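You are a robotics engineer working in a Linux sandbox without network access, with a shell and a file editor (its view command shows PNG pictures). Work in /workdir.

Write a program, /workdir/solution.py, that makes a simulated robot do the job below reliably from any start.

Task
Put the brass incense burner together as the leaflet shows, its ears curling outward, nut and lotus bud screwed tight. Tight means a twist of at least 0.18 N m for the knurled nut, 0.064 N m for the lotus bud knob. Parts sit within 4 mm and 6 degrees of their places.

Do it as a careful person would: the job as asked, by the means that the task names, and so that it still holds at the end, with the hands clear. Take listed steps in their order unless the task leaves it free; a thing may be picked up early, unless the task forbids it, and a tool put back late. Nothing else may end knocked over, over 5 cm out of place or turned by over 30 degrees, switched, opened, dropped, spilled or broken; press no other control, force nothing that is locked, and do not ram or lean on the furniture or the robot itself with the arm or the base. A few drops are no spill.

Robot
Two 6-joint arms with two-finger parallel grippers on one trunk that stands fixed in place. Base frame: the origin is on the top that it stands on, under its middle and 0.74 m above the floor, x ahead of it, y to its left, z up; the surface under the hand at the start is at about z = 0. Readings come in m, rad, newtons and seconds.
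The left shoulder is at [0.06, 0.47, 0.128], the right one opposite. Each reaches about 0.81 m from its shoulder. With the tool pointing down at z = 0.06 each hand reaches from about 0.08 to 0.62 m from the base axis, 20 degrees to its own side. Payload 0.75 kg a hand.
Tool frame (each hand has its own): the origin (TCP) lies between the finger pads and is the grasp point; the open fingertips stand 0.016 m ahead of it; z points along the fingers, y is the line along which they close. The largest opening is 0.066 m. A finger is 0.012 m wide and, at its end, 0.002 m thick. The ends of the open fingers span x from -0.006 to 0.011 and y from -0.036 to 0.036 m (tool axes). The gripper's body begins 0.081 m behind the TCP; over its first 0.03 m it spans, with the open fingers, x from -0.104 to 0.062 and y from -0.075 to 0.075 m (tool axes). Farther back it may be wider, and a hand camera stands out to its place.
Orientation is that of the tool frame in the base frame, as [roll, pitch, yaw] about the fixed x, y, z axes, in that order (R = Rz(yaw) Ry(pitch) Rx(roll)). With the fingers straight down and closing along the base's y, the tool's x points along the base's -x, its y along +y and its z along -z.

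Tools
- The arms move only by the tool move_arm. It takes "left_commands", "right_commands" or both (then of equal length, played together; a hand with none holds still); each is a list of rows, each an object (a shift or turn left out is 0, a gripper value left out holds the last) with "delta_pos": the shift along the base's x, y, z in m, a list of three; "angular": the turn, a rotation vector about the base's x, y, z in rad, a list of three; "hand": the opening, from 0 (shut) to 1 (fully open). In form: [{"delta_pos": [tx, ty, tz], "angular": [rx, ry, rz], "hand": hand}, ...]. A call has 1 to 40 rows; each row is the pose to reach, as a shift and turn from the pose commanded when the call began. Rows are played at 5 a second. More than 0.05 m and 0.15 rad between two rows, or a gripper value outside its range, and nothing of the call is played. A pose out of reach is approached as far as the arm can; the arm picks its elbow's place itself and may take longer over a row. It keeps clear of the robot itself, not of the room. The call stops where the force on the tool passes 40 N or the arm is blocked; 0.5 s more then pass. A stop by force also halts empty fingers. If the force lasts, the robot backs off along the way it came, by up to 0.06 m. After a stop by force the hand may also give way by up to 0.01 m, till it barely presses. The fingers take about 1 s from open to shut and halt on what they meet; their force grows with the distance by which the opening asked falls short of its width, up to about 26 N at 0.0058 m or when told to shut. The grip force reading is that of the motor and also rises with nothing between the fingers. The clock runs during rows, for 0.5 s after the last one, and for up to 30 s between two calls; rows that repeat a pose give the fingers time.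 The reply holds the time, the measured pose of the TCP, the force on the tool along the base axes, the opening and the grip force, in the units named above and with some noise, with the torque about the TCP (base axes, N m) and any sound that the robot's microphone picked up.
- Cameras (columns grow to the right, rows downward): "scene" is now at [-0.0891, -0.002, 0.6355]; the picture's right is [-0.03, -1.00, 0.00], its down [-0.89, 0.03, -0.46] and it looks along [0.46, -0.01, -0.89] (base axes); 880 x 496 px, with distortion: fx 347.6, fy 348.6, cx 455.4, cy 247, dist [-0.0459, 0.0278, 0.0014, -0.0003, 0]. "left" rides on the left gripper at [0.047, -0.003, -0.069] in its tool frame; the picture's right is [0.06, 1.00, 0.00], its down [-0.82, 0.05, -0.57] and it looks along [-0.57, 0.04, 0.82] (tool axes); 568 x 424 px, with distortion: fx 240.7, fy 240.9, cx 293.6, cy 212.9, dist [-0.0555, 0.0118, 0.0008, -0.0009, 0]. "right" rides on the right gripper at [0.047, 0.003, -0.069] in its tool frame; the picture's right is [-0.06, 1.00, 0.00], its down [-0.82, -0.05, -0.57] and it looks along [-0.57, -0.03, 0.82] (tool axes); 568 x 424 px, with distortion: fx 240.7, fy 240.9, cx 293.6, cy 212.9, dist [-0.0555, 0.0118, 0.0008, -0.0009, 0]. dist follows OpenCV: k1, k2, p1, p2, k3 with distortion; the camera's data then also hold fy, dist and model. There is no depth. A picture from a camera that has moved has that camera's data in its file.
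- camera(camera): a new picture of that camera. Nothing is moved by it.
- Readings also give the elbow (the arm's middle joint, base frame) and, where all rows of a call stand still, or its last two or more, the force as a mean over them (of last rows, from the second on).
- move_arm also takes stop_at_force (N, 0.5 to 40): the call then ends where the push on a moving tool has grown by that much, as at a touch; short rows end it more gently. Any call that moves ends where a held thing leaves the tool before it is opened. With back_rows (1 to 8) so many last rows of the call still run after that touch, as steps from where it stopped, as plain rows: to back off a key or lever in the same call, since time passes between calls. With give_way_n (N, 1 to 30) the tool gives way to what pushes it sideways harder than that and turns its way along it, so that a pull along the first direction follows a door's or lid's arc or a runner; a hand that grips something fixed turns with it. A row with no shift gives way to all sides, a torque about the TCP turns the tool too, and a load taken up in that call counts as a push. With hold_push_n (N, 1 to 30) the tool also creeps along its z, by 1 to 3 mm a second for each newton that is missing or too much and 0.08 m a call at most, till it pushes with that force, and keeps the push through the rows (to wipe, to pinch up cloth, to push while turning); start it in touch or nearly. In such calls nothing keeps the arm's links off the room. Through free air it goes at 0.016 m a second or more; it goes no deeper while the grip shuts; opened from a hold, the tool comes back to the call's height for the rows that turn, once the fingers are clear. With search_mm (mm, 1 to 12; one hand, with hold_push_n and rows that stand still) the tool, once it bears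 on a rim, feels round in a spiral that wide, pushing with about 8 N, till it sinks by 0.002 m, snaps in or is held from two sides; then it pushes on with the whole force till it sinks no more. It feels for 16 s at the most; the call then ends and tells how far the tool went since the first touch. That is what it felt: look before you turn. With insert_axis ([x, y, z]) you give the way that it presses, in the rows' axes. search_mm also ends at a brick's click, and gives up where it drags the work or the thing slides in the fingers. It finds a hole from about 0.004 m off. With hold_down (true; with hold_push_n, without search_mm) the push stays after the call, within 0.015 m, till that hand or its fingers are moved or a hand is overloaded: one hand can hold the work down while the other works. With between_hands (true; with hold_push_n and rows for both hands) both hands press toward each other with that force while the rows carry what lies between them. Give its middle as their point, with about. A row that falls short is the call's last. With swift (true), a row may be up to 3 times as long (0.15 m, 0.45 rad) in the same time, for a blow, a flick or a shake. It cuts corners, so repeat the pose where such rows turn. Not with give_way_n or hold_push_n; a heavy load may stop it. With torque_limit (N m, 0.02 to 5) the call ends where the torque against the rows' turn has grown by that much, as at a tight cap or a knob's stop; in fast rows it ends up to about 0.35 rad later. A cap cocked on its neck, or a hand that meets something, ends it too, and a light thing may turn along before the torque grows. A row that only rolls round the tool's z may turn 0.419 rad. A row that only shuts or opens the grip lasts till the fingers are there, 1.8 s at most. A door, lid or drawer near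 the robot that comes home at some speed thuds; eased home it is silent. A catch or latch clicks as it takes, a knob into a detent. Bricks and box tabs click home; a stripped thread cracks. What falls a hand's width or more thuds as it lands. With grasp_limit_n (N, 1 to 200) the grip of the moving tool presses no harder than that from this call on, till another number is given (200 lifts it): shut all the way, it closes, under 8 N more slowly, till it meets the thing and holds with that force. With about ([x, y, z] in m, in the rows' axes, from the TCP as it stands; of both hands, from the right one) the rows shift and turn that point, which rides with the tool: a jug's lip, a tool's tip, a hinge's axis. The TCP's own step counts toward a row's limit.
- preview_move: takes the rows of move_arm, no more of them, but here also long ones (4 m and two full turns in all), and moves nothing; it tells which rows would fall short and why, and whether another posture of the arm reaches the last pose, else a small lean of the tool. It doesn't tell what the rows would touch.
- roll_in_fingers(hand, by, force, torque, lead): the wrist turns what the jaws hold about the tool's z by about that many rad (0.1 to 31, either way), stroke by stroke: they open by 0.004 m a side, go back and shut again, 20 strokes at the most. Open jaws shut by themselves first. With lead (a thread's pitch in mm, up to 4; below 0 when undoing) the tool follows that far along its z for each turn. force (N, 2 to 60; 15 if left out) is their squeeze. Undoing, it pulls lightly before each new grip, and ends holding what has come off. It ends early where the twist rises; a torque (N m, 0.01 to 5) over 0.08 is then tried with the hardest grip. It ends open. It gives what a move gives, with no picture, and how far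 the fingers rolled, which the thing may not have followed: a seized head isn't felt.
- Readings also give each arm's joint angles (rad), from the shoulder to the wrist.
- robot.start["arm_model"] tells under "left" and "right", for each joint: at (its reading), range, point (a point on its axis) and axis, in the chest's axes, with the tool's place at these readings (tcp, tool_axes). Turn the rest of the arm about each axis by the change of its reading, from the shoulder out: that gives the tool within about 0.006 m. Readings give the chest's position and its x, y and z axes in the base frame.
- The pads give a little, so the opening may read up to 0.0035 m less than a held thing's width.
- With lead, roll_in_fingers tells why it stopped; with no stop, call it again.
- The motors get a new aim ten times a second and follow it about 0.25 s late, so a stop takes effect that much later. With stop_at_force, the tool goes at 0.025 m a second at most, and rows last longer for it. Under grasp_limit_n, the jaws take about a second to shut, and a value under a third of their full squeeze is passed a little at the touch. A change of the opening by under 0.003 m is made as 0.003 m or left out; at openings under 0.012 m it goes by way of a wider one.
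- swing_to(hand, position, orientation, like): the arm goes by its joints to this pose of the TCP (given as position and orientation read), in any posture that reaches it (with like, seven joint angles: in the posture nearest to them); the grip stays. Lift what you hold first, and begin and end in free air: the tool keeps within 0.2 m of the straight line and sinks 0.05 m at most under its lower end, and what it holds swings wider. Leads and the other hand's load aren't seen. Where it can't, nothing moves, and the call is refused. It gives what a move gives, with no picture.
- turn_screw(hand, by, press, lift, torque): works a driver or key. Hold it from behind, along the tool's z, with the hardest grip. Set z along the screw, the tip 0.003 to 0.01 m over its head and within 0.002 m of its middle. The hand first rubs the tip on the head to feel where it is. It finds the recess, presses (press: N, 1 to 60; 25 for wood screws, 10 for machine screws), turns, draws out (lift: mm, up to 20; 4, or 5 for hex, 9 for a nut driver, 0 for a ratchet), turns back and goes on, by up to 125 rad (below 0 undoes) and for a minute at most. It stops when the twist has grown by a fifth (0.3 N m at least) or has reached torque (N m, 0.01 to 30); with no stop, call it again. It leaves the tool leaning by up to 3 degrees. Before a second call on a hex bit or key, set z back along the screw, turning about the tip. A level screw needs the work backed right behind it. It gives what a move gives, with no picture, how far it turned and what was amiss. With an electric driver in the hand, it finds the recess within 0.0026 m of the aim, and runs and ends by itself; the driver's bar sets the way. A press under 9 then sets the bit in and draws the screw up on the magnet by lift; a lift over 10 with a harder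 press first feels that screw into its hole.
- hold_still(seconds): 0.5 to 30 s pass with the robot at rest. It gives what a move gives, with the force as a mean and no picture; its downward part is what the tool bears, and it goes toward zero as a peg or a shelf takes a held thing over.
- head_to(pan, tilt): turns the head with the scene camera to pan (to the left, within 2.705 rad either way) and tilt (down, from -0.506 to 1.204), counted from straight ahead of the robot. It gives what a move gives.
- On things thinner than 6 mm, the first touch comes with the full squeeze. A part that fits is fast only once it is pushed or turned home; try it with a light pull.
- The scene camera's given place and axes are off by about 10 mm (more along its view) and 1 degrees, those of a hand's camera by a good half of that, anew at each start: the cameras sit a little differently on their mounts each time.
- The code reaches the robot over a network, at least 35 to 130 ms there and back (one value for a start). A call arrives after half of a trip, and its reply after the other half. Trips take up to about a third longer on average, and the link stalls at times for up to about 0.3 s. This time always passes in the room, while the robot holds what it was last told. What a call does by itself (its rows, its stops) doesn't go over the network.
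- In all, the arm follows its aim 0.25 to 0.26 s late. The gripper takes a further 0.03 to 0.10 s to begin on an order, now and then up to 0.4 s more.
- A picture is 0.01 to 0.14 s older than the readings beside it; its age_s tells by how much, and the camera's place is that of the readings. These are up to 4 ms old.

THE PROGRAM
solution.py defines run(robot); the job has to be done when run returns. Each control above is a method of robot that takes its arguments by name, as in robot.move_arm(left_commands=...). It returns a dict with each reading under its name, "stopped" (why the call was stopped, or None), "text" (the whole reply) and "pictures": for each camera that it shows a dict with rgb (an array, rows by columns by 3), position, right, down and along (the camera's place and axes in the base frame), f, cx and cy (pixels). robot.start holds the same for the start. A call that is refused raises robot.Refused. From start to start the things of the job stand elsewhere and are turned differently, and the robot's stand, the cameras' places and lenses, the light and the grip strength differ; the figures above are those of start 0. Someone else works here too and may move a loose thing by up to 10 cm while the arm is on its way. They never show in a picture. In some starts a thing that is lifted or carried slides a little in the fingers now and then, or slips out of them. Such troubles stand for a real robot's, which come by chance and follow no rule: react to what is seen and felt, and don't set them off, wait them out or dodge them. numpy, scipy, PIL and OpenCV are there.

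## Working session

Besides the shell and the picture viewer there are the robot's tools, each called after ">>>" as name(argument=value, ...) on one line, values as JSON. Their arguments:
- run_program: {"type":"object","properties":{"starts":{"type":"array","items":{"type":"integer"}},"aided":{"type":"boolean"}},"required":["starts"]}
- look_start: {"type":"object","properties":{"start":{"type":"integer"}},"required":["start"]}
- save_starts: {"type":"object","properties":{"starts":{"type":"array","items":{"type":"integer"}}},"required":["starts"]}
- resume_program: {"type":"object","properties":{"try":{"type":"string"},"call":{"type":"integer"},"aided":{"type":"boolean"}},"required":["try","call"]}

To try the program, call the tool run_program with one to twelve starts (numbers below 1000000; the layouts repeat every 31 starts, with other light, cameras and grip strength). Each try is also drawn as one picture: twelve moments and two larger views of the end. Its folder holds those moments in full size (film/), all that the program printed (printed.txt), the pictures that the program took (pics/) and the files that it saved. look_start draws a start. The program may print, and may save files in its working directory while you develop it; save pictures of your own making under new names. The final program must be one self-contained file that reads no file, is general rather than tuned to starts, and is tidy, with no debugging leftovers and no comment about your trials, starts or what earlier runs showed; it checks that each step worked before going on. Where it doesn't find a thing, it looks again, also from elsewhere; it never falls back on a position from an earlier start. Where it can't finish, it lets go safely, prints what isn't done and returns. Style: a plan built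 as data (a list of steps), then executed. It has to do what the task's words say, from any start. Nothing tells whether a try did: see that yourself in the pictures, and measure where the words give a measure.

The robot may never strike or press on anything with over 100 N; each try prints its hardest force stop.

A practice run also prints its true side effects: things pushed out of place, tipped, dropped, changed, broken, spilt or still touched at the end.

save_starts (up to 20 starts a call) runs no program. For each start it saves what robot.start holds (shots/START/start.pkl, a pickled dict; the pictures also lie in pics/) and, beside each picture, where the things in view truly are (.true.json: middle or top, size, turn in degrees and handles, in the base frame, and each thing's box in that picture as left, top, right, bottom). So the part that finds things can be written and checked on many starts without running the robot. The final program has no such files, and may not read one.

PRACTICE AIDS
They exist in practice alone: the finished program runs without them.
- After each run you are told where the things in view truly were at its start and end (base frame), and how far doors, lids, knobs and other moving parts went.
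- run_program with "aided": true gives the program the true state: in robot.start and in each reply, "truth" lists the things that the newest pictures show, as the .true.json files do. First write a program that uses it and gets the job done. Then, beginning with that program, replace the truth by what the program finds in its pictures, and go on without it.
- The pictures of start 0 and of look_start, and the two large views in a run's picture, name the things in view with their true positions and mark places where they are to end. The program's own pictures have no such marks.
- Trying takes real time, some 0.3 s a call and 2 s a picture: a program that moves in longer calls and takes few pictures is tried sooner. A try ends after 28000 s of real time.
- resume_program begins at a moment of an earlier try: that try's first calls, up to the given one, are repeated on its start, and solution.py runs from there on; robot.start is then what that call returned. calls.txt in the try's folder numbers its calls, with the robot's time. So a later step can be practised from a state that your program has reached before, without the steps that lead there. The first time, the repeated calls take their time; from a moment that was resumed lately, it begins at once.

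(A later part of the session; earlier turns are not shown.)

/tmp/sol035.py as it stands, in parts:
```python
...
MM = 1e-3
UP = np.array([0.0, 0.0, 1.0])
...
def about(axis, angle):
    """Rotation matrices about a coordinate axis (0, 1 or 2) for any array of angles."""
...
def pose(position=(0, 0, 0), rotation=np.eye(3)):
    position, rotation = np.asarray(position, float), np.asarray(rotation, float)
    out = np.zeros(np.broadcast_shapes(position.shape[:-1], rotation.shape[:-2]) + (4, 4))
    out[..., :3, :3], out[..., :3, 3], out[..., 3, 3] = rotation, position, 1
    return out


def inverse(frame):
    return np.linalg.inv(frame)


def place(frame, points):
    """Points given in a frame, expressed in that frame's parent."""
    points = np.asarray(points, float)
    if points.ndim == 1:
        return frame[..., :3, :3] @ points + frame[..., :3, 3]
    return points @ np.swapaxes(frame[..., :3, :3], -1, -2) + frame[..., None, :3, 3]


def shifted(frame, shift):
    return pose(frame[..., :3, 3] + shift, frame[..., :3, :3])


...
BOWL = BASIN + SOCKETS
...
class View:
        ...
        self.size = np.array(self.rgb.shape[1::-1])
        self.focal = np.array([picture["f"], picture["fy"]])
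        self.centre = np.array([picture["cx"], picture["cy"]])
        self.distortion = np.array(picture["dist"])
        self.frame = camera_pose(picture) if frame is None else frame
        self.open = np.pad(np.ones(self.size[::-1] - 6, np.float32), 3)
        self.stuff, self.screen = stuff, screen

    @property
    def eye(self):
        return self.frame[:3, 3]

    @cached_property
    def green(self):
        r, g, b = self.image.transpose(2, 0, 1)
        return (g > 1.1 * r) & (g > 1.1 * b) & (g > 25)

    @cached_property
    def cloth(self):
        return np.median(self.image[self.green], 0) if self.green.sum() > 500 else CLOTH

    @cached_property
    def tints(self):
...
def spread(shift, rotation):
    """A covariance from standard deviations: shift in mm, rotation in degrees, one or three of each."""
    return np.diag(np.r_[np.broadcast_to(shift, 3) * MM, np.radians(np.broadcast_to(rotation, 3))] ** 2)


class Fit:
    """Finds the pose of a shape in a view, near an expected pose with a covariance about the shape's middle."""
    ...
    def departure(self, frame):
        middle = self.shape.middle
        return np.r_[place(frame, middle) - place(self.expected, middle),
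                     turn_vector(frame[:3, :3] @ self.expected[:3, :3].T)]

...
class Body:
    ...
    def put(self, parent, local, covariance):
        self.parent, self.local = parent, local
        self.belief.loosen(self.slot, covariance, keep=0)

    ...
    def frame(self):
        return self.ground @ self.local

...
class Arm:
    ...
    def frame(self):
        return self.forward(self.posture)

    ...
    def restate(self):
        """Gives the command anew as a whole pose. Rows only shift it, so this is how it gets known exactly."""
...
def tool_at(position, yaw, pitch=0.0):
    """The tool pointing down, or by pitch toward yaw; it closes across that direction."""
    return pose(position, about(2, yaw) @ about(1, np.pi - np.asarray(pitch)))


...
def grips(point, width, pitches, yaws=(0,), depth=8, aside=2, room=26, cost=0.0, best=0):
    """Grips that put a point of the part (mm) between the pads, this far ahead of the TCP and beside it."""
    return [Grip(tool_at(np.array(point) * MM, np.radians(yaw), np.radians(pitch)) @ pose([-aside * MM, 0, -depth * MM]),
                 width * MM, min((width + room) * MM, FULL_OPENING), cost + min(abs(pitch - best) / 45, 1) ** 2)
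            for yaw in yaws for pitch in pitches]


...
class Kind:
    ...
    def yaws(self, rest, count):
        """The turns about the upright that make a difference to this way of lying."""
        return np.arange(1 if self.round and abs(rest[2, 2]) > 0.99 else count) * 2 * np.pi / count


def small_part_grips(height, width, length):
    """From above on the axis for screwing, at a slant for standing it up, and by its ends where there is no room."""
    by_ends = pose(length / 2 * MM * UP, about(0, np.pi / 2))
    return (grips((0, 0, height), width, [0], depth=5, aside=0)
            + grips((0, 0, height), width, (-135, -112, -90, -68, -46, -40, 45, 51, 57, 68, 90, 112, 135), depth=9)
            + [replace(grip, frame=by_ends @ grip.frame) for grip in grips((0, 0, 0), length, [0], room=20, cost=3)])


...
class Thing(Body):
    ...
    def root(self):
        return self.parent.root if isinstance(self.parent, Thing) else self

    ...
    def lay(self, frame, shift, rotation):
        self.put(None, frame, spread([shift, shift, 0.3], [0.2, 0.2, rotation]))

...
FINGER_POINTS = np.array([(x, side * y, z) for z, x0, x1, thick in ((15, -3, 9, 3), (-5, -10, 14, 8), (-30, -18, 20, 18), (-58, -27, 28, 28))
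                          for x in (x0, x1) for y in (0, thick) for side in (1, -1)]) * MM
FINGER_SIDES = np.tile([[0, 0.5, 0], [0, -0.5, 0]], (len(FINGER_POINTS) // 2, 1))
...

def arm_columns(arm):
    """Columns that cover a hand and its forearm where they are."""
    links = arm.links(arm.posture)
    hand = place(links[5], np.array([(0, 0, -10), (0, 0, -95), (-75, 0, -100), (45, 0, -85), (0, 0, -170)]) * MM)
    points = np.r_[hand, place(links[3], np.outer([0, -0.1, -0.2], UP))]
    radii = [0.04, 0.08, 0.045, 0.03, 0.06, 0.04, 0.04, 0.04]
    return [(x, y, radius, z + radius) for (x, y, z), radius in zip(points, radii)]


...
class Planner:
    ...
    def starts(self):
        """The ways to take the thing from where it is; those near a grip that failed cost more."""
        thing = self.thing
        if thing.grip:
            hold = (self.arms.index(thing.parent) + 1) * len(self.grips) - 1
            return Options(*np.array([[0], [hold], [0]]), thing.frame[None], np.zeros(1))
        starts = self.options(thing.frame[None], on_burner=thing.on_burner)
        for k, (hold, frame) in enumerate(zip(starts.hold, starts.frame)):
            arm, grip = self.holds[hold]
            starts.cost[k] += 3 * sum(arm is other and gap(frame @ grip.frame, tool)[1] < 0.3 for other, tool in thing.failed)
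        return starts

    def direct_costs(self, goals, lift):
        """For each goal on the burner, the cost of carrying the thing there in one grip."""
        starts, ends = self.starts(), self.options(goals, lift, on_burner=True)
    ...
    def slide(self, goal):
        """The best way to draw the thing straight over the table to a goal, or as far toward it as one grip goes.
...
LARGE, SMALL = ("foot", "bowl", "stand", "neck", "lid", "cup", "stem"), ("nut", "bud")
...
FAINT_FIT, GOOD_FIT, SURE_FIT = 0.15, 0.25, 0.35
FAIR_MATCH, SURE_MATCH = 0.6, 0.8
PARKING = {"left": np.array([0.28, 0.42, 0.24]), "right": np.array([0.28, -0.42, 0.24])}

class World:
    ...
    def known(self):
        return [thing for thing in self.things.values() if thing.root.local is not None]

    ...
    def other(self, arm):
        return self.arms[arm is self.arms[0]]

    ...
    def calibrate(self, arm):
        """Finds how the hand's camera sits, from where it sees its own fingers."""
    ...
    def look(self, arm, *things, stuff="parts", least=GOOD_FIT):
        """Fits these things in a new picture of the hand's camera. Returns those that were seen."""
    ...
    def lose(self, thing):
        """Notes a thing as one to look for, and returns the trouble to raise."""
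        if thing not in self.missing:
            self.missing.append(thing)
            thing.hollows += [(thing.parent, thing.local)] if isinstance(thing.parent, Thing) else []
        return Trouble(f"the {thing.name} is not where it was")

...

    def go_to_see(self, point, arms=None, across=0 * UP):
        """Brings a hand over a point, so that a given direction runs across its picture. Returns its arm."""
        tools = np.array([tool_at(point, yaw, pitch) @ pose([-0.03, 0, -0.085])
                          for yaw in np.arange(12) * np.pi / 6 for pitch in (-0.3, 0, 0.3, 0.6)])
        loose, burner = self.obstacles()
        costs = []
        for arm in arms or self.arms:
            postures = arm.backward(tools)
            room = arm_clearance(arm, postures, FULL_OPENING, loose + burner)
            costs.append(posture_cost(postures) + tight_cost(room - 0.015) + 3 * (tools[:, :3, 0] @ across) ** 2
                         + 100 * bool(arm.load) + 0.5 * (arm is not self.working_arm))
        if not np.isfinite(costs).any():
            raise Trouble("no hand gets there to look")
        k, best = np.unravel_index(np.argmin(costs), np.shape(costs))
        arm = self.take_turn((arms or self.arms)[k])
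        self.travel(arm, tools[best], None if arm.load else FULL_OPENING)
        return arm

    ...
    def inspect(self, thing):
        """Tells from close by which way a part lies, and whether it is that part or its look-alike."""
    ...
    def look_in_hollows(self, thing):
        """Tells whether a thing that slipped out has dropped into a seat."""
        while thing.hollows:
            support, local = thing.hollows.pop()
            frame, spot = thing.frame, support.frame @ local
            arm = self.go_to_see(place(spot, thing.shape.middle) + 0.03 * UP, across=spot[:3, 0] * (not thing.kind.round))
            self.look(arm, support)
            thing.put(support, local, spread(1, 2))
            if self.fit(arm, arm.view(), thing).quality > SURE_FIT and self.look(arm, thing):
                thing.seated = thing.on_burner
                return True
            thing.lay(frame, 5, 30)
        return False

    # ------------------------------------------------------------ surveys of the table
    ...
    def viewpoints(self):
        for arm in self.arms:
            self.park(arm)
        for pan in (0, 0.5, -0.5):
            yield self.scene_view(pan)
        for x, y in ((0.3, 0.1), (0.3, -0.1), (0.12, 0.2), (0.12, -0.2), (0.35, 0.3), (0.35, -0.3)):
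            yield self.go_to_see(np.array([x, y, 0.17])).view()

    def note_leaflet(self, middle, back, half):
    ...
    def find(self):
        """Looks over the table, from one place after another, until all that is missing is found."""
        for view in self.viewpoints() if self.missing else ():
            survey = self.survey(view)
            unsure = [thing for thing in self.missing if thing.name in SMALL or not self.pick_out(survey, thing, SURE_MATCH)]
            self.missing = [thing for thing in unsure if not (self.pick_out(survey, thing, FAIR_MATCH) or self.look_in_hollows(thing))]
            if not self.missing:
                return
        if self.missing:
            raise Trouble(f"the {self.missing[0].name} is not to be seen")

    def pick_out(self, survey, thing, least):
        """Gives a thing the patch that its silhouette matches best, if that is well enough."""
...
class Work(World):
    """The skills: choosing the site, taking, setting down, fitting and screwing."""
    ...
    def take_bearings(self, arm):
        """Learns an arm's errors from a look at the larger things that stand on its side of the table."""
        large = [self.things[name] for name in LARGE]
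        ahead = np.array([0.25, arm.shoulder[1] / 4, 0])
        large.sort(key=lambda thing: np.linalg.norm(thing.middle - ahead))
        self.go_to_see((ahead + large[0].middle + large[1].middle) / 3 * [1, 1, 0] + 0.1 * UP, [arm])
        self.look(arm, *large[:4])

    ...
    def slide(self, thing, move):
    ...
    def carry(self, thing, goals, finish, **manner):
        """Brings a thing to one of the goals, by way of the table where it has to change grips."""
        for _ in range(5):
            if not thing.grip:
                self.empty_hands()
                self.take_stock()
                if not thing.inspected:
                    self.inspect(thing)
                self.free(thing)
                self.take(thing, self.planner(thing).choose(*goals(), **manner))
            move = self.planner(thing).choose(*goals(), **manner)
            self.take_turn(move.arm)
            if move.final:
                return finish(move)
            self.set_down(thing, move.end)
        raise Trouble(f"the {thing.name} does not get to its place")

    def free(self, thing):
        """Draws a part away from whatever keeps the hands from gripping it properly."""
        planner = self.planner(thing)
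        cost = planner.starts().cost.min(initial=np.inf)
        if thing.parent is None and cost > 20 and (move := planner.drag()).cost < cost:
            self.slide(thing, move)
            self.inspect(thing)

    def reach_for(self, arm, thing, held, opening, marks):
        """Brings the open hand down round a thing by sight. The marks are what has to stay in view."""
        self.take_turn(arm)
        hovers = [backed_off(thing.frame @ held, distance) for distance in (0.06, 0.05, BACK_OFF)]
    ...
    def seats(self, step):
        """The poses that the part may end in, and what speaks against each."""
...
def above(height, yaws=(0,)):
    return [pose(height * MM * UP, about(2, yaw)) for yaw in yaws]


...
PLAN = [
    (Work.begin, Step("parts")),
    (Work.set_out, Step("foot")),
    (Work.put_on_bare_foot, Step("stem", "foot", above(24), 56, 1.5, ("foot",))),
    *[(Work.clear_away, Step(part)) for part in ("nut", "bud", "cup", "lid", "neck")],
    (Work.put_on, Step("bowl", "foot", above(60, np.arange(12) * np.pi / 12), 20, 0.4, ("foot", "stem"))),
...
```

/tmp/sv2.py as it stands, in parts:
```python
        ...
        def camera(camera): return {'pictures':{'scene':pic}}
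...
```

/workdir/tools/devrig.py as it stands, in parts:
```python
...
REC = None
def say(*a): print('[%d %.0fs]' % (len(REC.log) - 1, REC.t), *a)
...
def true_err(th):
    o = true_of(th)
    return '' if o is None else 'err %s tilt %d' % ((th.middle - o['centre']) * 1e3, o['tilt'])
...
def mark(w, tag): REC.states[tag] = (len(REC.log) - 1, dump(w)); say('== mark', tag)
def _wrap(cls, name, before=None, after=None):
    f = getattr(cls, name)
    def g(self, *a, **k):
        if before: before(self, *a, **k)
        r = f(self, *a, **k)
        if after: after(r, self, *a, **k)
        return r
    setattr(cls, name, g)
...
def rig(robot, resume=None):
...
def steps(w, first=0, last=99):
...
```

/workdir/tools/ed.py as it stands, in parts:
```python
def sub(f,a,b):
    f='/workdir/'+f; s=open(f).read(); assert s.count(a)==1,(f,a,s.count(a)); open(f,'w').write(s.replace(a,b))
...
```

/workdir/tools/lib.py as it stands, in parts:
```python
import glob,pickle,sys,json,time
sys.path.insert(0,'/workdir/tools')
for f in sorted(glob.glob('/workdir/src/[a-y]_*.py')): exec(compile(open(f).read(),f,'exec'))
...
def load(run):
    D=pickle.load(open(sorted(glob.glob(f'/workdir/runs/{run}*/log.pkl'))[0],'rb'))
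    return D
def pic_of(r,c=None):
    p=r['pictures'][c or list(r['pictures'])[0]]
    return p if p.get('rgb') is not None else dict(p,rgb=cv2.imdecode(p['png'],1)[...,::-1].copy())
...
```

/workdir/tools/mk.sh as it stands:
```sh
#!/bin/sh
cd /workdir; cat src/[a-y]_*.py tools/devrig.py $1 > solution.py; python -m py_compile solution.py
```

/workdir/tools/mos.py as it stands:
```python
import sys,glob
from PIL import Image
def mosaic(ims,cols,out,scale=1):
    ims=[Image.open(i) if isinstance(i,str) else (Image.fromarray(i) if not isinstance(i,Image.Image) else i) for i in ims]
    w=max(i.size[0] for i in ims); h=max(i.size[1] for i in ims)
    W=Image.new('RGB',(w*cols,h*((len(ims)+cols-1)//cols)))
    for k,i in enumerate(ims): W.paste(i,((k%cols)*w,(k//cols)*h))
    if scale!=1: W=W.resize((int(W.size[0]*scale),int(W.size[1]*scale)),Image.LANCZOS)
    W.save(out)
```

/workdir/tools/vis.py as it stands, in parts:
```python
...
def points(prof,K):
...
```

View /tmp/o.png

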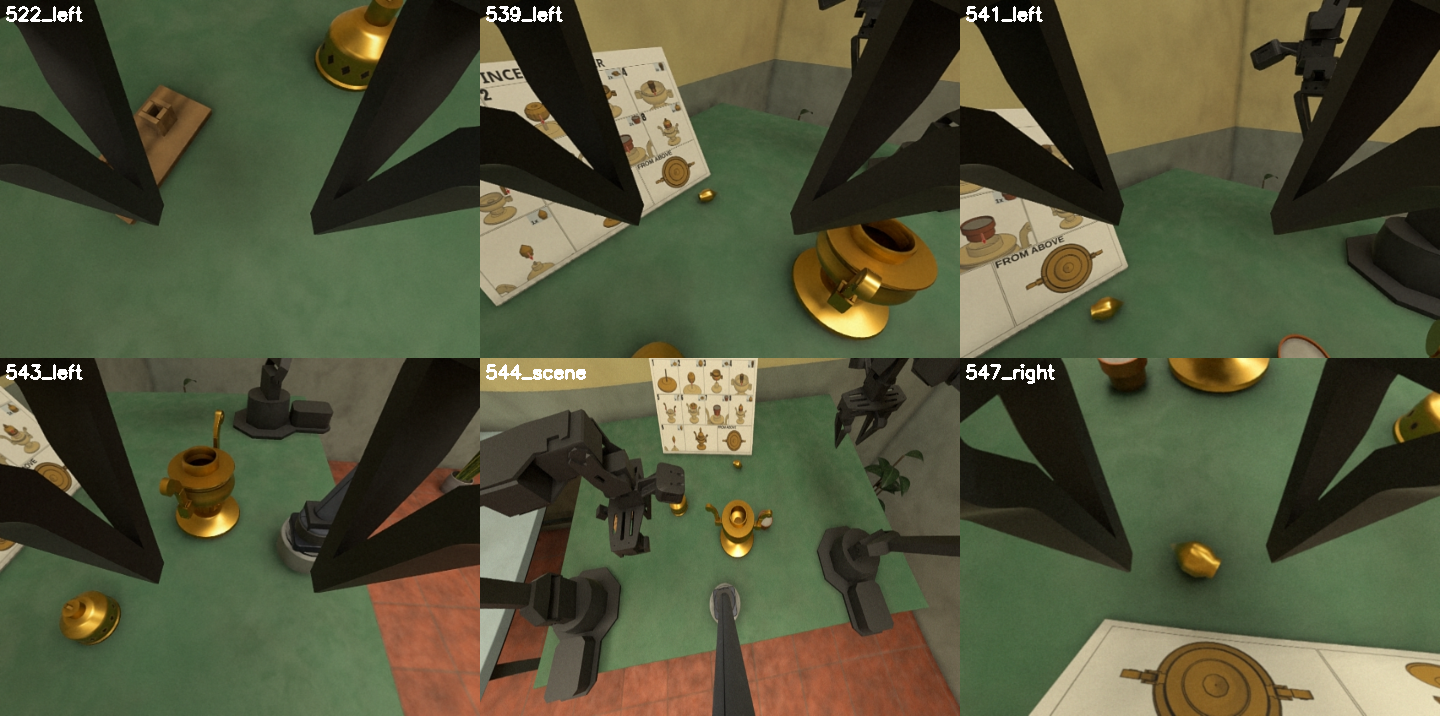

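```bash
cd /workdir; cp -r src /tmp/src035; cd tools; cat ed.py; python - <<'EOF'
from ed import *
sub(J,'''    def go_to_see(self, point, arms=None, across=0 * UP):
        """Brings a hand over a point, so that a given direction runs across its picture. Returns its arm."""
        tools = np.array([tool_at(point, yaw, pitch) @ pose([-0.03, 0, -0.085])
                          for yaw in np.arange(12) * np.pi / 6 for pitch in (-0.3, 0, 0.3, 0.6)])
''','''    def go_to_see(self, point, arms=None, across=0 * UP, height=0.0):
        """Brings a hand over a point, so that a given direction runs across its picture; given a height,
        it looks down from there as steeply as it can. Returns its arm."""
        yaw, pitch = np.array(list(product(np.arange(12) * np.pi / 6, (-0.3, 0, 0.3, 0.6)))).T
        tools = tool_at(point, yaw, pitch) @ pose(-height * UP if height else [-0.03, 0, -0.085])
''')
sub(J,'''                         + 100 * bool(arm.load) + 0.5 * (arm is not self.working_arm))''',
'''                         + 10 * bool(height) * pitch + 100 * bool(arm.load) + 0.5 * (arm is not self.working_arm))''')
sub(J,'''                thing.seated = thing.on_burner
                return True
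            thing.lay(frame, 5, 30)
        return False
''','''                thing.seated = thing.on_burner and not thing.adrift
                return True
            thing.lay(frame, 5, 30)
        return False

    def look_in_bowl(self, thing):
        """Tells whether the nut lies loose in the bowl, beside the rod."""
        bowl, kind = self.things["bowl"], thing.kind
        if thing.name != "nut" or not bowl.seated:
            return False
        arm = self.go_to_see(bowl.middle, height=0.11)
        self.look(arm, bowl)
        view, floor, others = arm.view(), shifted(bowl.frame, 6 * MM * UP), bowl.solid + bowl.root.solid
        fit = max((Fit(view, thing.shape, floor @ pose(rotation=about(2, yaw)) @ rest, spread([14, 14, 2], [5, 5, 12]), others).run(4)
                   for rest in (*kind.rests, *kind.fallen) for yaw in kind.yaws(rest, 12)), key=lambda other: other.merit)
        if fit.quality < SURE_FIT or np.linalg.norm(fit.departure(fit.frame)[:2]) < 0.01:
            return False
        thing.put(bowl, inverse(bowl.frame) @ fit.frame, spread(2, 5))
        thing.inspected, thing.seated = True, False
        return True
''')
sub(J,'''        for x, y in ((0.3, 0.1), (0.3, -0.1), (0.12, 0.2), (0.12, -0.2), (0.35, 0.3), (0.35, -0.3)):
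            yield self.go_to_see(np.array([x, y, 0.17])).view()
''','''        for spot in self.hiding_places():
            arm = self.go_to_see(spot, height=0.2)
            self.look(arm, *[thing for thing in self.known() if thing.name in LARGE and thing.root not in self.missing])
            yield arm.view()

    def hiding_places(self):
        """Spots to look at from close by: round the burner, then all over the table; first near where the thing was."""
        foot, thing = self.things["foot"], self.missing[0]
        last = thing.middle if thing in self.known() else 0 * UP
        ring = foot.middle * [1, 1, 0] + 0.1 * about(2, np.arange(4) * np.pi / 2)[:, :, 0] if foot in self.known() else []
        table = np.array([(x, y, 0) for x in (0.05, 0.3) for y in (-0.3, -0.12, 0.12, 0.3)])
        return [spot for spots in (ring, table) for spot in sorted(spots, key=lambda spot: np.linalg.norm(spot - last))]
''')
sub(J,'''        for view in self.viewpoints() if self.missing else ():''','''        for count, view in enumerate(self.viewpoints() if self.missing else ()):''')
sub(J,'''            self.missing = [thing for thing in unsure if not (self.pick_out(survey, thing, FAIR_MATCH) or self.look_in_hollows(thing))]
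''','''            self.missing = [thing for thing in unsure if not (self.pick_out(survey, thing, FAIR_MATCH) or self.look_in_hollows(thing)
                                                              or count == len(PANS) - 1 and self.look_in_bowl(thing))]
''')
sub(J,"        for pan in (0, 0.5, -0.5):\n","        for pan in PANS:\n")
sub(J,'PARKING = {','PANS = (0, 0.5, -0.5)\nPARKING = {')
sub(H,'''    @property
    def freedom(self):''','''    @property
    def adrift(self):
        """Whether it is the nut, and lies loose in the bowl."""
        return self.name == "nut" and isinstance(self.parent, Thing) and self.parent.name == "bowl"

    @property
    def freedom(self):''')
sub(H,'''    """From above on the axis for screwing, at a slant for standing it up, and by its ends where there is no room."""''',
'''    """From above on the axis for screwing, at a slant for standing it up, and by its ends where there is no room;
    with the very tips and a narrow opening where there is even less."""''')
sub(H,'''            + [replace(grip, frame=by_ends @ grip.frame) for grip in grips((0, 0, 0), length, [0], room=20, cost=3)])''',
'''            + [replace(grip, frame=by_ends @ grip.frame) for depth, room, cost in ((8, 20, 3), (14, 11, 12))
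               for grip in grips((0, 0, 0), length, [0], depth=depth, room=room, cost=cost)])''')
sub(P,'''def arm_columns(arm):''','''def room_in_bowl(points):
    """How far points, given in the bowl's frame, keep from its inner wall and from the rod."""
    radius, height = np.hypot(points[:, 0], points[:, 1]) / MM, points[:, 2] / MM
    wall = np.interp(height, (3, 16, 30, 62, 63), (24, 40, 46.2, 46.2, 200)) - radius
    return np.minimum(wall, np.maximum(radius - 4, height - 20)).min() * MM


def arm_columns(arm):''')
sub(P,'''< 0.3 for other, tool in thing.failed)
''','''< 0.3 for other, tool in thing.failed)
            if thing.adrift:
                tips = place(inverse(thing.parent.frame) @ frame @ grip.frame, FINGER_POINTS + FINGER_SIDES * grip.opening)
                starts.cost[k] += (max(6 * MM - room_in_bowl(tips), 0) / (2 * MM)) ** 2
''')
sub(K,'''                    self.inspect(thing)
                self.free(thing)
''','''                    self.inspect(thing)
                if thing.adrift and not self.look_in_bowl(thing):
                    raise self.lose(thing)
                self.free(thing)
''')
sub(K,'''            self.slide(thing, move)
            self.inspect(thing)

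''','''            self.slide(thing, move)
            self.inspect(thing)
        elif thing.parent is None and not np.isfinite(cost):
            raise self.lose(thing)

''')
EOF
cat > /tmp/t8.py <<'EOF'
def adopt(robot, built):
    """state from truth after a resume of a tidy try"""
    global REC
    st = dict(robot.start); st['pictures'] = {}; truth = {}
    for c in ('left', 'right', 'scene'):
        r = robot.camera(camera=c); st['pictures'][c] = r['pictures'][c]
    st['truth'] = r['truth']; st.setdefault('head pan, tilt', r.get('head pan, tilt'))
    class R:
        start = st; Refused = robot.Refused
        def __getattr__(s, n): return getattr(robot, n)
    w = rig(R()); T = w.things; tr = REC.truth
    say({n: (o['centre'], o['yaw'], o['tilt']) for n, o in tr.items() if n != 'ears'}, [(o['centre'], o['yaw']) for o in tr['ears']], st['head pan, tilt'])
    for arm in w.arms: arm.restate(); w.calibrate(arm)
    T['foot'].lay(pose(np.array(tr['foot']['centre']) * [1, 1, 0]), 2, 5)
    for act, step in PLAN:
        if step.support and step.part in built:
            seat = step.seats[1 if step.part == 'second ear' else 0]
            if step.part == 'bowl': seat = above(60, [np.radians(tr['bowl']['yaw'] + YAW_FIX)])[0]
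            T[step.part].put(T[step.support], seat, spread(.5, 1)); T[step.part].seated = True
    return w
YAW_FIX = 0
def run(robot):
    r = robot.camera(camera='scene')
    high = [o for o in r['truth'] if 'neck' in o['name'] and o['centre'][2] > .1]
    built = ('stem', 'bowl', 'nut', 'first ear', 'second ear', 'neck') if high else ('stem', 'bowl')
    lost = 'cup' if high else 'nut'
    w = adopt(robot, built); T = w.things
    _wrap(World, 'look_in_bowl', after=lambda r, w, t: say('IN BOWL', r, r and true_err(t), r and np.degrees(np.arctan2(t.frame[1, 2], t.frame[0, 2])), REC.truth['nut']['yaw']))
    _wrap(World, 'go_to_see', after=lambda r, w, p, *a, **k: say('SEE', p * 1e3, k.get('height'), r.side, 'pitch %.0f' % np.degrees(np.arcsin(-r.frame[2, 0]))))
    T[lost].lay(pose([.25, -.17, 0] if high else [.2, .03, 0]), 3, 5)
    keep = T[lost].local; T[lost].local = None
    w.missing = [T[n] for n in LARGE + SMALL if n not in (*built, 'foot', lost)]
    if high:
        T['stand'].lay(pose(np.array(REC.truth['stand']['centre']) * [1, 1, 0], about(2, np.radians(REC.truth['stand']['yaw']))), 3, 5); w.missing.remove(T['stand'])
    w.find()
    for arm in w.arms: w.take_bearings(arm)
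    T[lost].local = keep; w.lose(T[lost]); mark(w, 'lost')
    try: w.find()
    except Trouble: pass
    k = [i for i, (a, s) in enumerate(PLAN) if s.part == lost and s.support][0]
    if high: steps(w, k, k + 1)
    else:
        PLAN[k] = (Work.put_on, PLAN[k][1]); steps(w, k, k + 1)
EOF
cd /workdir; sh tools/mk.sh /tmp/t8.py; python - <<'EOF'
import json
for o in json.load(open('/workdir/shots/14/pics/000_scene.true.json'))['things']: print(o['name'],o['size'],o['yaw'])
EOF
grep -n "def true_pose" -A4 tools/lib.py | head -3
```

```text
def sub(f,a,b):
    f='/workdir/'+f; s=open(f).read(); assert s.count(a)==1,(f,a,s.count(a)); open(f,'w').write(s.replace(a,b))
def cut(f,a,b,new):
    f='/workdir/'+f; s=open(f).read(); assert s.count(a)==1,(f,a,s.count(a)); i=s.index(a); j=s.index(b,i+1) if b else len(s); open(f,'w').write(s[:i]+new+s[j:])
A,B,C,V,S,F,G,H,P,J,K,L=['src/'+n+'.py' for n in 'a_head b_shapes c_parts d_vision e_survey f_belief g_arm h_grips i_plan j_world k_work l_main'.split()]; DEV='tools/devrig.py'
burner foot [0.132, 0.132, 0.08] 93.0
burner stem [0.05, 0.05, 0.036] -80.0
burner bowl [0.157, 0.112, 0.056] -117.0
burner ear [0.039, 0.011, 0.085] 74.0
burner ear [0.039, 0.011, 0.085] -106.0
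burner neck [0.108, 0.108, 0.028] -75.0
copper ash cup [0.055, 0.055, 0.036] 73.0
burner lid [0.072, 0.072, 0.073] 62.0
knurled nut [0.027, 0.027, 0.039] 170.0
lotus bud knob [0.027, 0.027, 0.042] -95.0
ear stand [0.12, 0.06, 0.028] 74.0
8:def true_pose(o):
9-    n=o['name'].split()[-1]; c=np.array(o['centre']); H=o['size'][2]; R=about(2,np.radians(o['yaw']))
10-    if o['tilt']>80 and n in('nut','knob'): R=R@about(1,-np.pi/2)
```

>>> resume_program(try="035_start200", call=209, aided=true)

```text
start 200: the program ran to its end; ended at 777 s after 281 calls; force stops 4, the hardest at 49 N; side effects: none; picture: runs/036_start200/film.png
truly, at the start (base frame, m): burner foot middle [0.128, 0.046, 0.04], turned 93.0 degrees; burner stem middle [0.248, 0.135, 0.018], turned -80.0 degrees; burner bowl middle [0.237, -0.143, 0.028], turned -117.0 degrees; burner ear middle [0.304, -0.375, 0.05], turned 74.0 degrees; burner ear middle [0.282, -0.45, 0.05], turned -106.0 degrees; burner neck middle [0.036, 0.225, 0.014], turned -75.0 degrees; copper ash cup middle [0.209, 0.403, 0.018], turned 73.0 degrees; burner lid middle [-0.068, -0.227, 0.037], turned 62.0 degrees; knurled nut middle [0.079, 0.335, 0.013], turned 170.0 degrees; lotus bud knob middle [0.249, 0.047, 0.013], turned -95.0 degrees
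truly, at the end (base frame, m): burner foot middle [0.155, -0.017, 0.04], turned 94.0 degrees; burner bowl middle [0.154, -0.017, 0.088], turned 158.0 degrees; burner ear middle [0.304, -0.375, 0.05], turned 74.0 degrees; burner ear middle [0.282, -0.45, 0.05], turned -106.0 degrees; burner neck middle [0.036, 0.225, 0.014], turned -75.0 degrees; copper ash cup middle [0.209, 0.403, 0.018], turned 73.0 degrees; burner lid middle [-0.068, -0.227, 0.037], turned 62.0 degrees; knurled nut middle [0.17, -0.028, 0.077], turned -55.0 degrees; lotus bud knob middle [0.373, -0.125, 0.021], turned 90.0 degrees; ear stand middle [0.293, -0.413, 0.014], turned 74.0 degrees
                                                                                                                                                                                                                                                                                                                                                                                                                                                                                           
[268 763s] BACK OUT
```

```bash
cd /workdir; grep -v '^\s*$' runs/036_start200/printed.txt | cut -c1-200 | head -120
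```

```text
[0 345s] {'foot': ([0.155, -0.018, 0.04], 94.0, 0), 'bowl': ([0.156, -0.017, 0.088], -73.0, 0), 'neck': ([0.036, 0.225, 0.014], -75.0, 0), 'cup': ([0.209, 0.403, 0.018], 73.0, 0), 'lid': ([-0.068, -0.
[2 346s] mount left True [-2.   0.8  7.9]
[4 348s] mount right True [-0.9  0.1  8.9]
[5 348s] found 0.8 True stand err [0.1 3.2 0.1] tilt 0
[5 348s] found 0.8 True neck err [-0.4 -0.8  0. ] tilt 0
[5 348s] found 0.8 True lid err [ 2.3  1.1 -0.5] tilt 0
[5 348s] found 0.8 True cup err [ 0.5 -0.2  0. ] tilt 0
[5 348s] found 0.6 True bud err [ 1.2  1.1 -7.7] tilt 0
[6 354s] SEE [186.7  27.2 100. ] None left pitch -0
[7 354s]    fit l foot q 0.47 n 78 s 1 [-5.1 -6.5 -7.1] [ 0.  -0.6 -0.3]
[7 354s]    fit l stem q 0.00 n 0 s 0 [0. 0. 0.] [0. 0. 0.]
[7 354s]    fit l bowl q 0.65 n 416 s 9 [2.4 2.1 5. ] [-1.   0.9 -2.6]
[7 354s]    fit l neck q 0.00 n 0 s 0 [0. 0. 0.] [0. 0. 0.]
[7 354s]        foot err [-0.2  0.4 -0. ] tilt 0 | stem  | bowl err [-0.2 -0.3 -0. ] tilt 0 | neck err [-0.4 -0.8  0. ] tilt 0
[9 364s] SEE [186.6 -50.9 100. ] None right pitch 1
[10 364s]    fit r foot q 0.49 n 50 s 15 [  0.5 -11.5 -14.8] [-1.5 -3.9  4.7]
[10 364s]    fit r stem q 0.00 n 0 s 0 [0. 0. 0.] [0. 0. 0.]
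[10 364s]    fit r bowl q 0.39 n 379 s 19 [-0.5 -0.3  9.8] [0.4 0.7 0.5]
[10 364s]    fit r stand q 0.00 n 0 s 0 [0. 0. 0.] [0. 0. 0.]
[10 364s]        foot err [ 0.4 -0.6 -0. ] tilt 0 | stem  | bowl err [-0.2 -0.6  0.5] tilt 0 | stand err [0.1 3.2 0.1] tilt 0
[10 364s] LOSE nut run
[10 364s] TROUBLE the nut is not where it was ['_run_module_as_main', '_run_code', '<module>', 'run', 'lose']
[10 364s] == mark lost
[12 370s] found 0.6 False nut False
[12 370s] HOLLOW nut False
[15 373s] found 0.6 False nut False
[15 373s] HOLLOW nut False
[18 377s] found 0.6 False nut False
[18 377s] HOLLOW nut False
[19 381s] SEE [155.8 -17.6  88.5] 0.11 right pitch -17
[20 381s]    fit r bowl q 0.71 n 498 s 49 [ 1.9 -1.7  7.2] [2.1 4.5 2.3]
[20 381s]        bowl err [ 1.7 -2.   1.2] tilt 0
[21 381s] IN BOWL True err [3.5 6.1 3.3] tilt 69 -98.3795936559585 -2.0
[21 381s] == mark put_on nut
[23 384s] SEE [157.7 -19.   89.2] 0.11 right pitch -18
[24 384s]    fit r bowl q 0.73 n 490 s 2 [-0.3 -0.   2.4] [0.1 1.2 0.2]
[24 384s]        bowl err [ 2.  -2.   1.3] tilt 0
[25 384s] IN BOWL False False False -2.0
[25 384s] LOSE nut carry
[25 384s] TROUBLE the nut is not where it was ['steps', 'perform', 'put_on', 'carry', 'lose']
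[25 384s] BACK OUT
[34 399s] found 0.6 False nut False
[35 404s] SEE [175.6   6.2 113.2] None right pitch 17
[36 404s]    fit r bowl q 0.76 n 232 s 5 [ 1.8  0.5 -0.5] [-1.2 -0.7 -1. ]
[36 404s]        bowl err [ 1.6 -1.9  1.2] tilt 0
[37 404s]    fit r nut q 0.25 n 64 s 5 [ 0.7 -0.   4.3] [ 0.6 -2.1 -0.5]
[37 404s] HOLLOW nut False
[40 408s] found 0.6 False nut False
[40 408s] HOLLOW nut False
[43 411s] found 0.6 False nut False
[43 411s] HOLLOW nut False
[44 415s] SEE [157.6 -18.9  89.2] 0.11 right pitch -17
[45 415s]    fit r bowl q 0.74 n 507 s 3 [-0.5 -0.   4.1] [0.5 0.8 0.5]
[45 415s]        bowl err [ 1.6 -1.9  1.4] tilt 0
[46 415s] IN BOWL True err [-4.   9.8  2. ] tilt 69 139.1490706828277 -2.0
[48 418s] SEE [157.6 -18.9  89.4] 0.11 right pitch -17
[49 418s]    fit r bowl q 0.72 n 500 s 2 [ 0.6 -0.   1.5] [0.3 0.5 0.2]
[49 418s]        bowl err [ 1.7 -1.9  1.4] tilt 0
[50 418s] IN BOWL True err [-4.7  9.1  0.4] tilt 69 139.22839762075236 -2.0
[50 418s] TAKE nut right pitch 20 cost 90.0 relay
[52 429s]    fit r bowl q 0.68 n 484 s 22 [ 7.4 -2.  -5. ] [-2.1 -0.  -1.9]
[52 429s]    fit r nut q 0.35 n 111 s 1 [0.8 0.2 0.7] [-1.1 -1.  -2.9]
[52 429s]        bowl err [ 3.3 -0.2  0.6] tilt 0 | nut err [-1.3 10.7 -0.7] tilt 69
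[55 432s]    fit r nut q 0.23 n 110 s 12 [ 2.5 -1.1  2.7] [ 1.2  0.9 -3.1]
[55 432s]        nut err [-1.1  9.5  0.4] tilt 71
[57 434s]    fit r nut q 0.22 n 121 s 1 [ 0.6  0.6 -0.6] [-1.1 -0.9 -1. ]
[57 434s]        nut err [-0.9  8.7  0.1] tilt 74
[62 439s]    fit r nut q 0.22 n 133 s 22 [-2.7 -0.3 -2.6] [ 0.8  1.  -1.7]
[62 439s]        nut err [-1.9  7.7  1.1] tilt 79
[68 452s] LOSE nut close_on
[68 452s] TROUBLE the nut is not where it was ['carry', 'take', 'close_on', 'lose']
[68 452s] BACK OUT
[75 466s] JUMP nut [0.157, 0.004, 0.079] [0.167, -0.027, 0.077] tilt 82
[77 466s] found 0.6 False nut False
[78 472s] SEE [171.1  10.7 110.1] None right pitch 14
[79 472s]    fit r bowl q 0.58 n 264 s 5 [-2.8  0.7  1. ] [-1.6 -0.1  0.3]
[79 472s]        bowl err [4.3 0.2 0.8] tilt 0
[80 472s]    fit r nut q 0.07 n 124 s 7 [ 3.   0.4 -0.4] [-0.9 -0.8 -0.4]
[80 472s] HOLLOW nut False
[83 476s] found 0.6 False nut False
[83 476s] HOLLOW nut False
[86 479s] found 0.6 False nut False
[86 479s] HOLLOW nut False
[87 483s] SEE [159.3 -16.8  88.8] 0.11 right pitch -17
[88 483s]    fit r bowl q 0.45 n 506 s 4 [-1.8 -0.5  3.2] [1.2 0.4 0. ]
[88 483s]        bowl err [ 4. -0.  1.] tilt 0
[89 483s] IN BOWL True err [3.  0.4 2.9] tilt 82 -109.47875683435643 167.0
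[91 486s] SEE [159. -17.  89.] 0.11 right pitch -17
[92 486s]    fit r bowl q 0.46 n 480 s 3 [-0.6  0.4  1.3] [ 1.1  0.6 -0.2]
[92 486s]        bowl err [ 3.8 -0.2  1. ] tilt 0
[93 486s] IN BOWL True err [2.7 0.1 2.8] tilt 82 -109.87857297238143 167.0
[93 486s] TAKE nut right pitch 4 cost 83.9 relay
[95 499s]    fit r bowl q 0.45 n 535 s 2 [-3.  -0.2  0.6] [0.2 0.5 0.1]
[95 499s]    fit r nut q 0.52 n 89 s 2 [ 0.4 -0.7 -3.2] [-0.9 -0.9  0.6]
[95 499s]        bowl err [ 3.4 -0.3  1. ] tilt 0 | nut err [ 3.5 -0.8  1.4] tilt 82
[97 501s]    fit r nut q 0.45 n 109 s 3 [ 0.4  0.8 -0.6] [-0.6  0.1 -2.1]
[97 501s]        nut err [ 3.4 -0.5  1. ] tilt 82
[100 503s]    fit r nut q 0.47 n 127 s 4 [ 1.2  0.3 -0.1] [-1.4  0.3 -1.5]
[100 503s]        nut err [ 3.5 -0.4  0.9] tilt 82
[105 509s]    fit r nut q 0.51 n 135 s 11 [2.7 0.2 1.1] [-2.5  2.5 -0.4]
[105 509s]        nut err [ 1.8 -0.4  0.2] tilt 79
[108 513s] !! move_arm stopped in row 3 (right hand): the force on the tool passed its limit at 40 N (the readings are from after the stop); the commanded pose is now the measured one []
[109 514s] TROUBLE the right arm was stopped: stopped in row 3 (right hand): the force on the tool passed its limit at 40 N (the readings are from after the stop); the commanded pose is now the measur
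[109 514s] BACK OUT
[118 529s] SEE [158.5 -17.2  88.8] 0.11 right pitch -19
[119 529s]    fit r bowl q 0.49 n 505 s 2 [-0.3  0.8  3.5] [ 0.8  0.1 -0. ]
[119 529s]        bowl err [ 3.5 -0.1  1. ] tilt 0
[120 529s] IN BOWL False False False 163.0
[120 529s] LOSE nut carry
[120 529s] TROUBLE the nut is not where it was ['steps', 'perform', 'put_on', 'carry', 'lose']
[120 529s] BACK OUT
[129 544s] found 0.6 False nut False
[130 549s] SEE [170.7 -27.3 108.3] None right pitch -0
[131 549s]    fit r bowl q 0.57 n 300 s 2 [-2.6 -0.8 -1.4] [-0.3  0.   0.2]
[131 549s]        bowl err [ 3.2 -0.3  0.9] tilt 0
[132 549s]    fit r nut q 0.51 n 83 s 5 [-2.3 -0.7 -0.9] [ 1.6 -1.1 -3.7]
[133 549s]    fit r nut q 0.50 n 83 s 5 [-2.3 -0.7 -0.7] [ 1.6 -1.1 -3.9]
[133 549s]        nut err [ 3.4 -0.1  0.6] tilt 82
[133 549s] HOLLOW nut True
[135 554s] SEE [158.2 -17.3  88.9] 0.11 right pitch -17
```

```bash
cd /workdir; grep -v '^\s*$' runs/036_start200/printed.txt | cut -c1-170 | tail -n +121 | grep -E "TAKE|IN BOWL|!!|TROUBLE the|gripped" | cut -c1-130; cat > /tmp/b1.py <<'EOF'
import sys; sys.path.insert(0,'/workdir/tools')
from lib import *
D=load('036_start200'); L=D['log']
ims=[]
for k in (21,25,46,52,62,89,105,120):
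    p=pic_of(L[k][2]); im=p['rgb'][::-1,::-1][100:400,124:424]
    im=cv2.resize(im,(450,450),interpolation=cv2.INTER_CUBIC)[...,::-1].copy(); cv2.putText(im,str(k),(5,20),0,.7,(255,255,255),2); ims.append(im)
cv2.imwrite('/tmp/o.png',np.vstack([np.hstack(ims[:4]),np.hstack(ims[4:])]))
print([o for o in L[21][2]['truth'] if 'nut' in o['name']])
EOF
python /tmp/b1.py
```

```text
[137 554s] IN BOWL False False False 163.0
[137 554s] TROUBLE the nut is not where it was ['steps', 'perform', 'put_on', 'carry', 'lose']
[154 580s] IN BOWL False False False 163.0
[154 580s] TROUBLE the nut is not where it was ['steps', 'perform', 'put_on', 'carry', 'lose']
[171 604s] IN BOWL True err [  4.3 -11.6   5.2] tilt 82 -24.865436822604032 163.0
[171 604s] TAKE nut left pitch 1 cost 123.6 relay
[184 635s] TROUBLE the nut is not where it was ['carry', 'take', 'close_on', 'lose']
[205 665s] IN BOWL True err [ -5.6 -16.    4.9] tilt 86 65.29549778909012 -32.0
[209 668s] IN BOWL True err [ -5.8 -15.9   5.2] tilt 86 65.93492614368782 -32.0
[209 668s] TAKE nut left pitch 0 cost 120.3 relay
[219 687s] !! move_arm stopped in row 4 (left hand): the force on the tool passed its limit at 40 N (the readings are from after t
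[220 688s] TROUBLE the left arm was stopped: stopped in row 4 (left hand): the force on the tool passed its limit at 40 N (the rea
[231 701s] IN BOWL True err [ 2.2 -0.7  2.5] tilt 84 -126.67509651103808 -58.0
[231 701s] TAKE nut right pitch -23 cost 74.1 relay
[247 731s] !! move_arm stopped in row 3 (right hand): the force on the tool passed its limit at 40 N (the readings are from after 
[248 732s] TROUBLE the right arm was stopped: stopped in row 3 (right hand): the force on the tool passed its limit at 40 N (the r
[259 747s] IN BOWL True err [-10.7 -13.8   3.6] tilt 86 50.98435586317311 -55.0
[259 747s] TAKE nut right pitch -0 cost 102.6 relay
[267 762s] !! move_arm stopped in row 3 (right hand): the force on the tool passed its limit at 49 N (the readings are from after 
[268 763s] TROUBLE the right arm was stopped: stopped in row 3 (right hand): the force on the tool passed its limit at 49 N (the r
[268 763s] TROUBLE the right arm was stopped: stopped in row 3 (right hand): the force on the tool passed its limit at 49 N (the r
[{'name': 'knurled nut', 'centre': [0.172, 0.0, 0.08], 'size': [0.027, 0.027, 0.039], 'yaw': -2.0, 'tilt': 69, 'foot_top_z': [0.057, 0.103]}]
```

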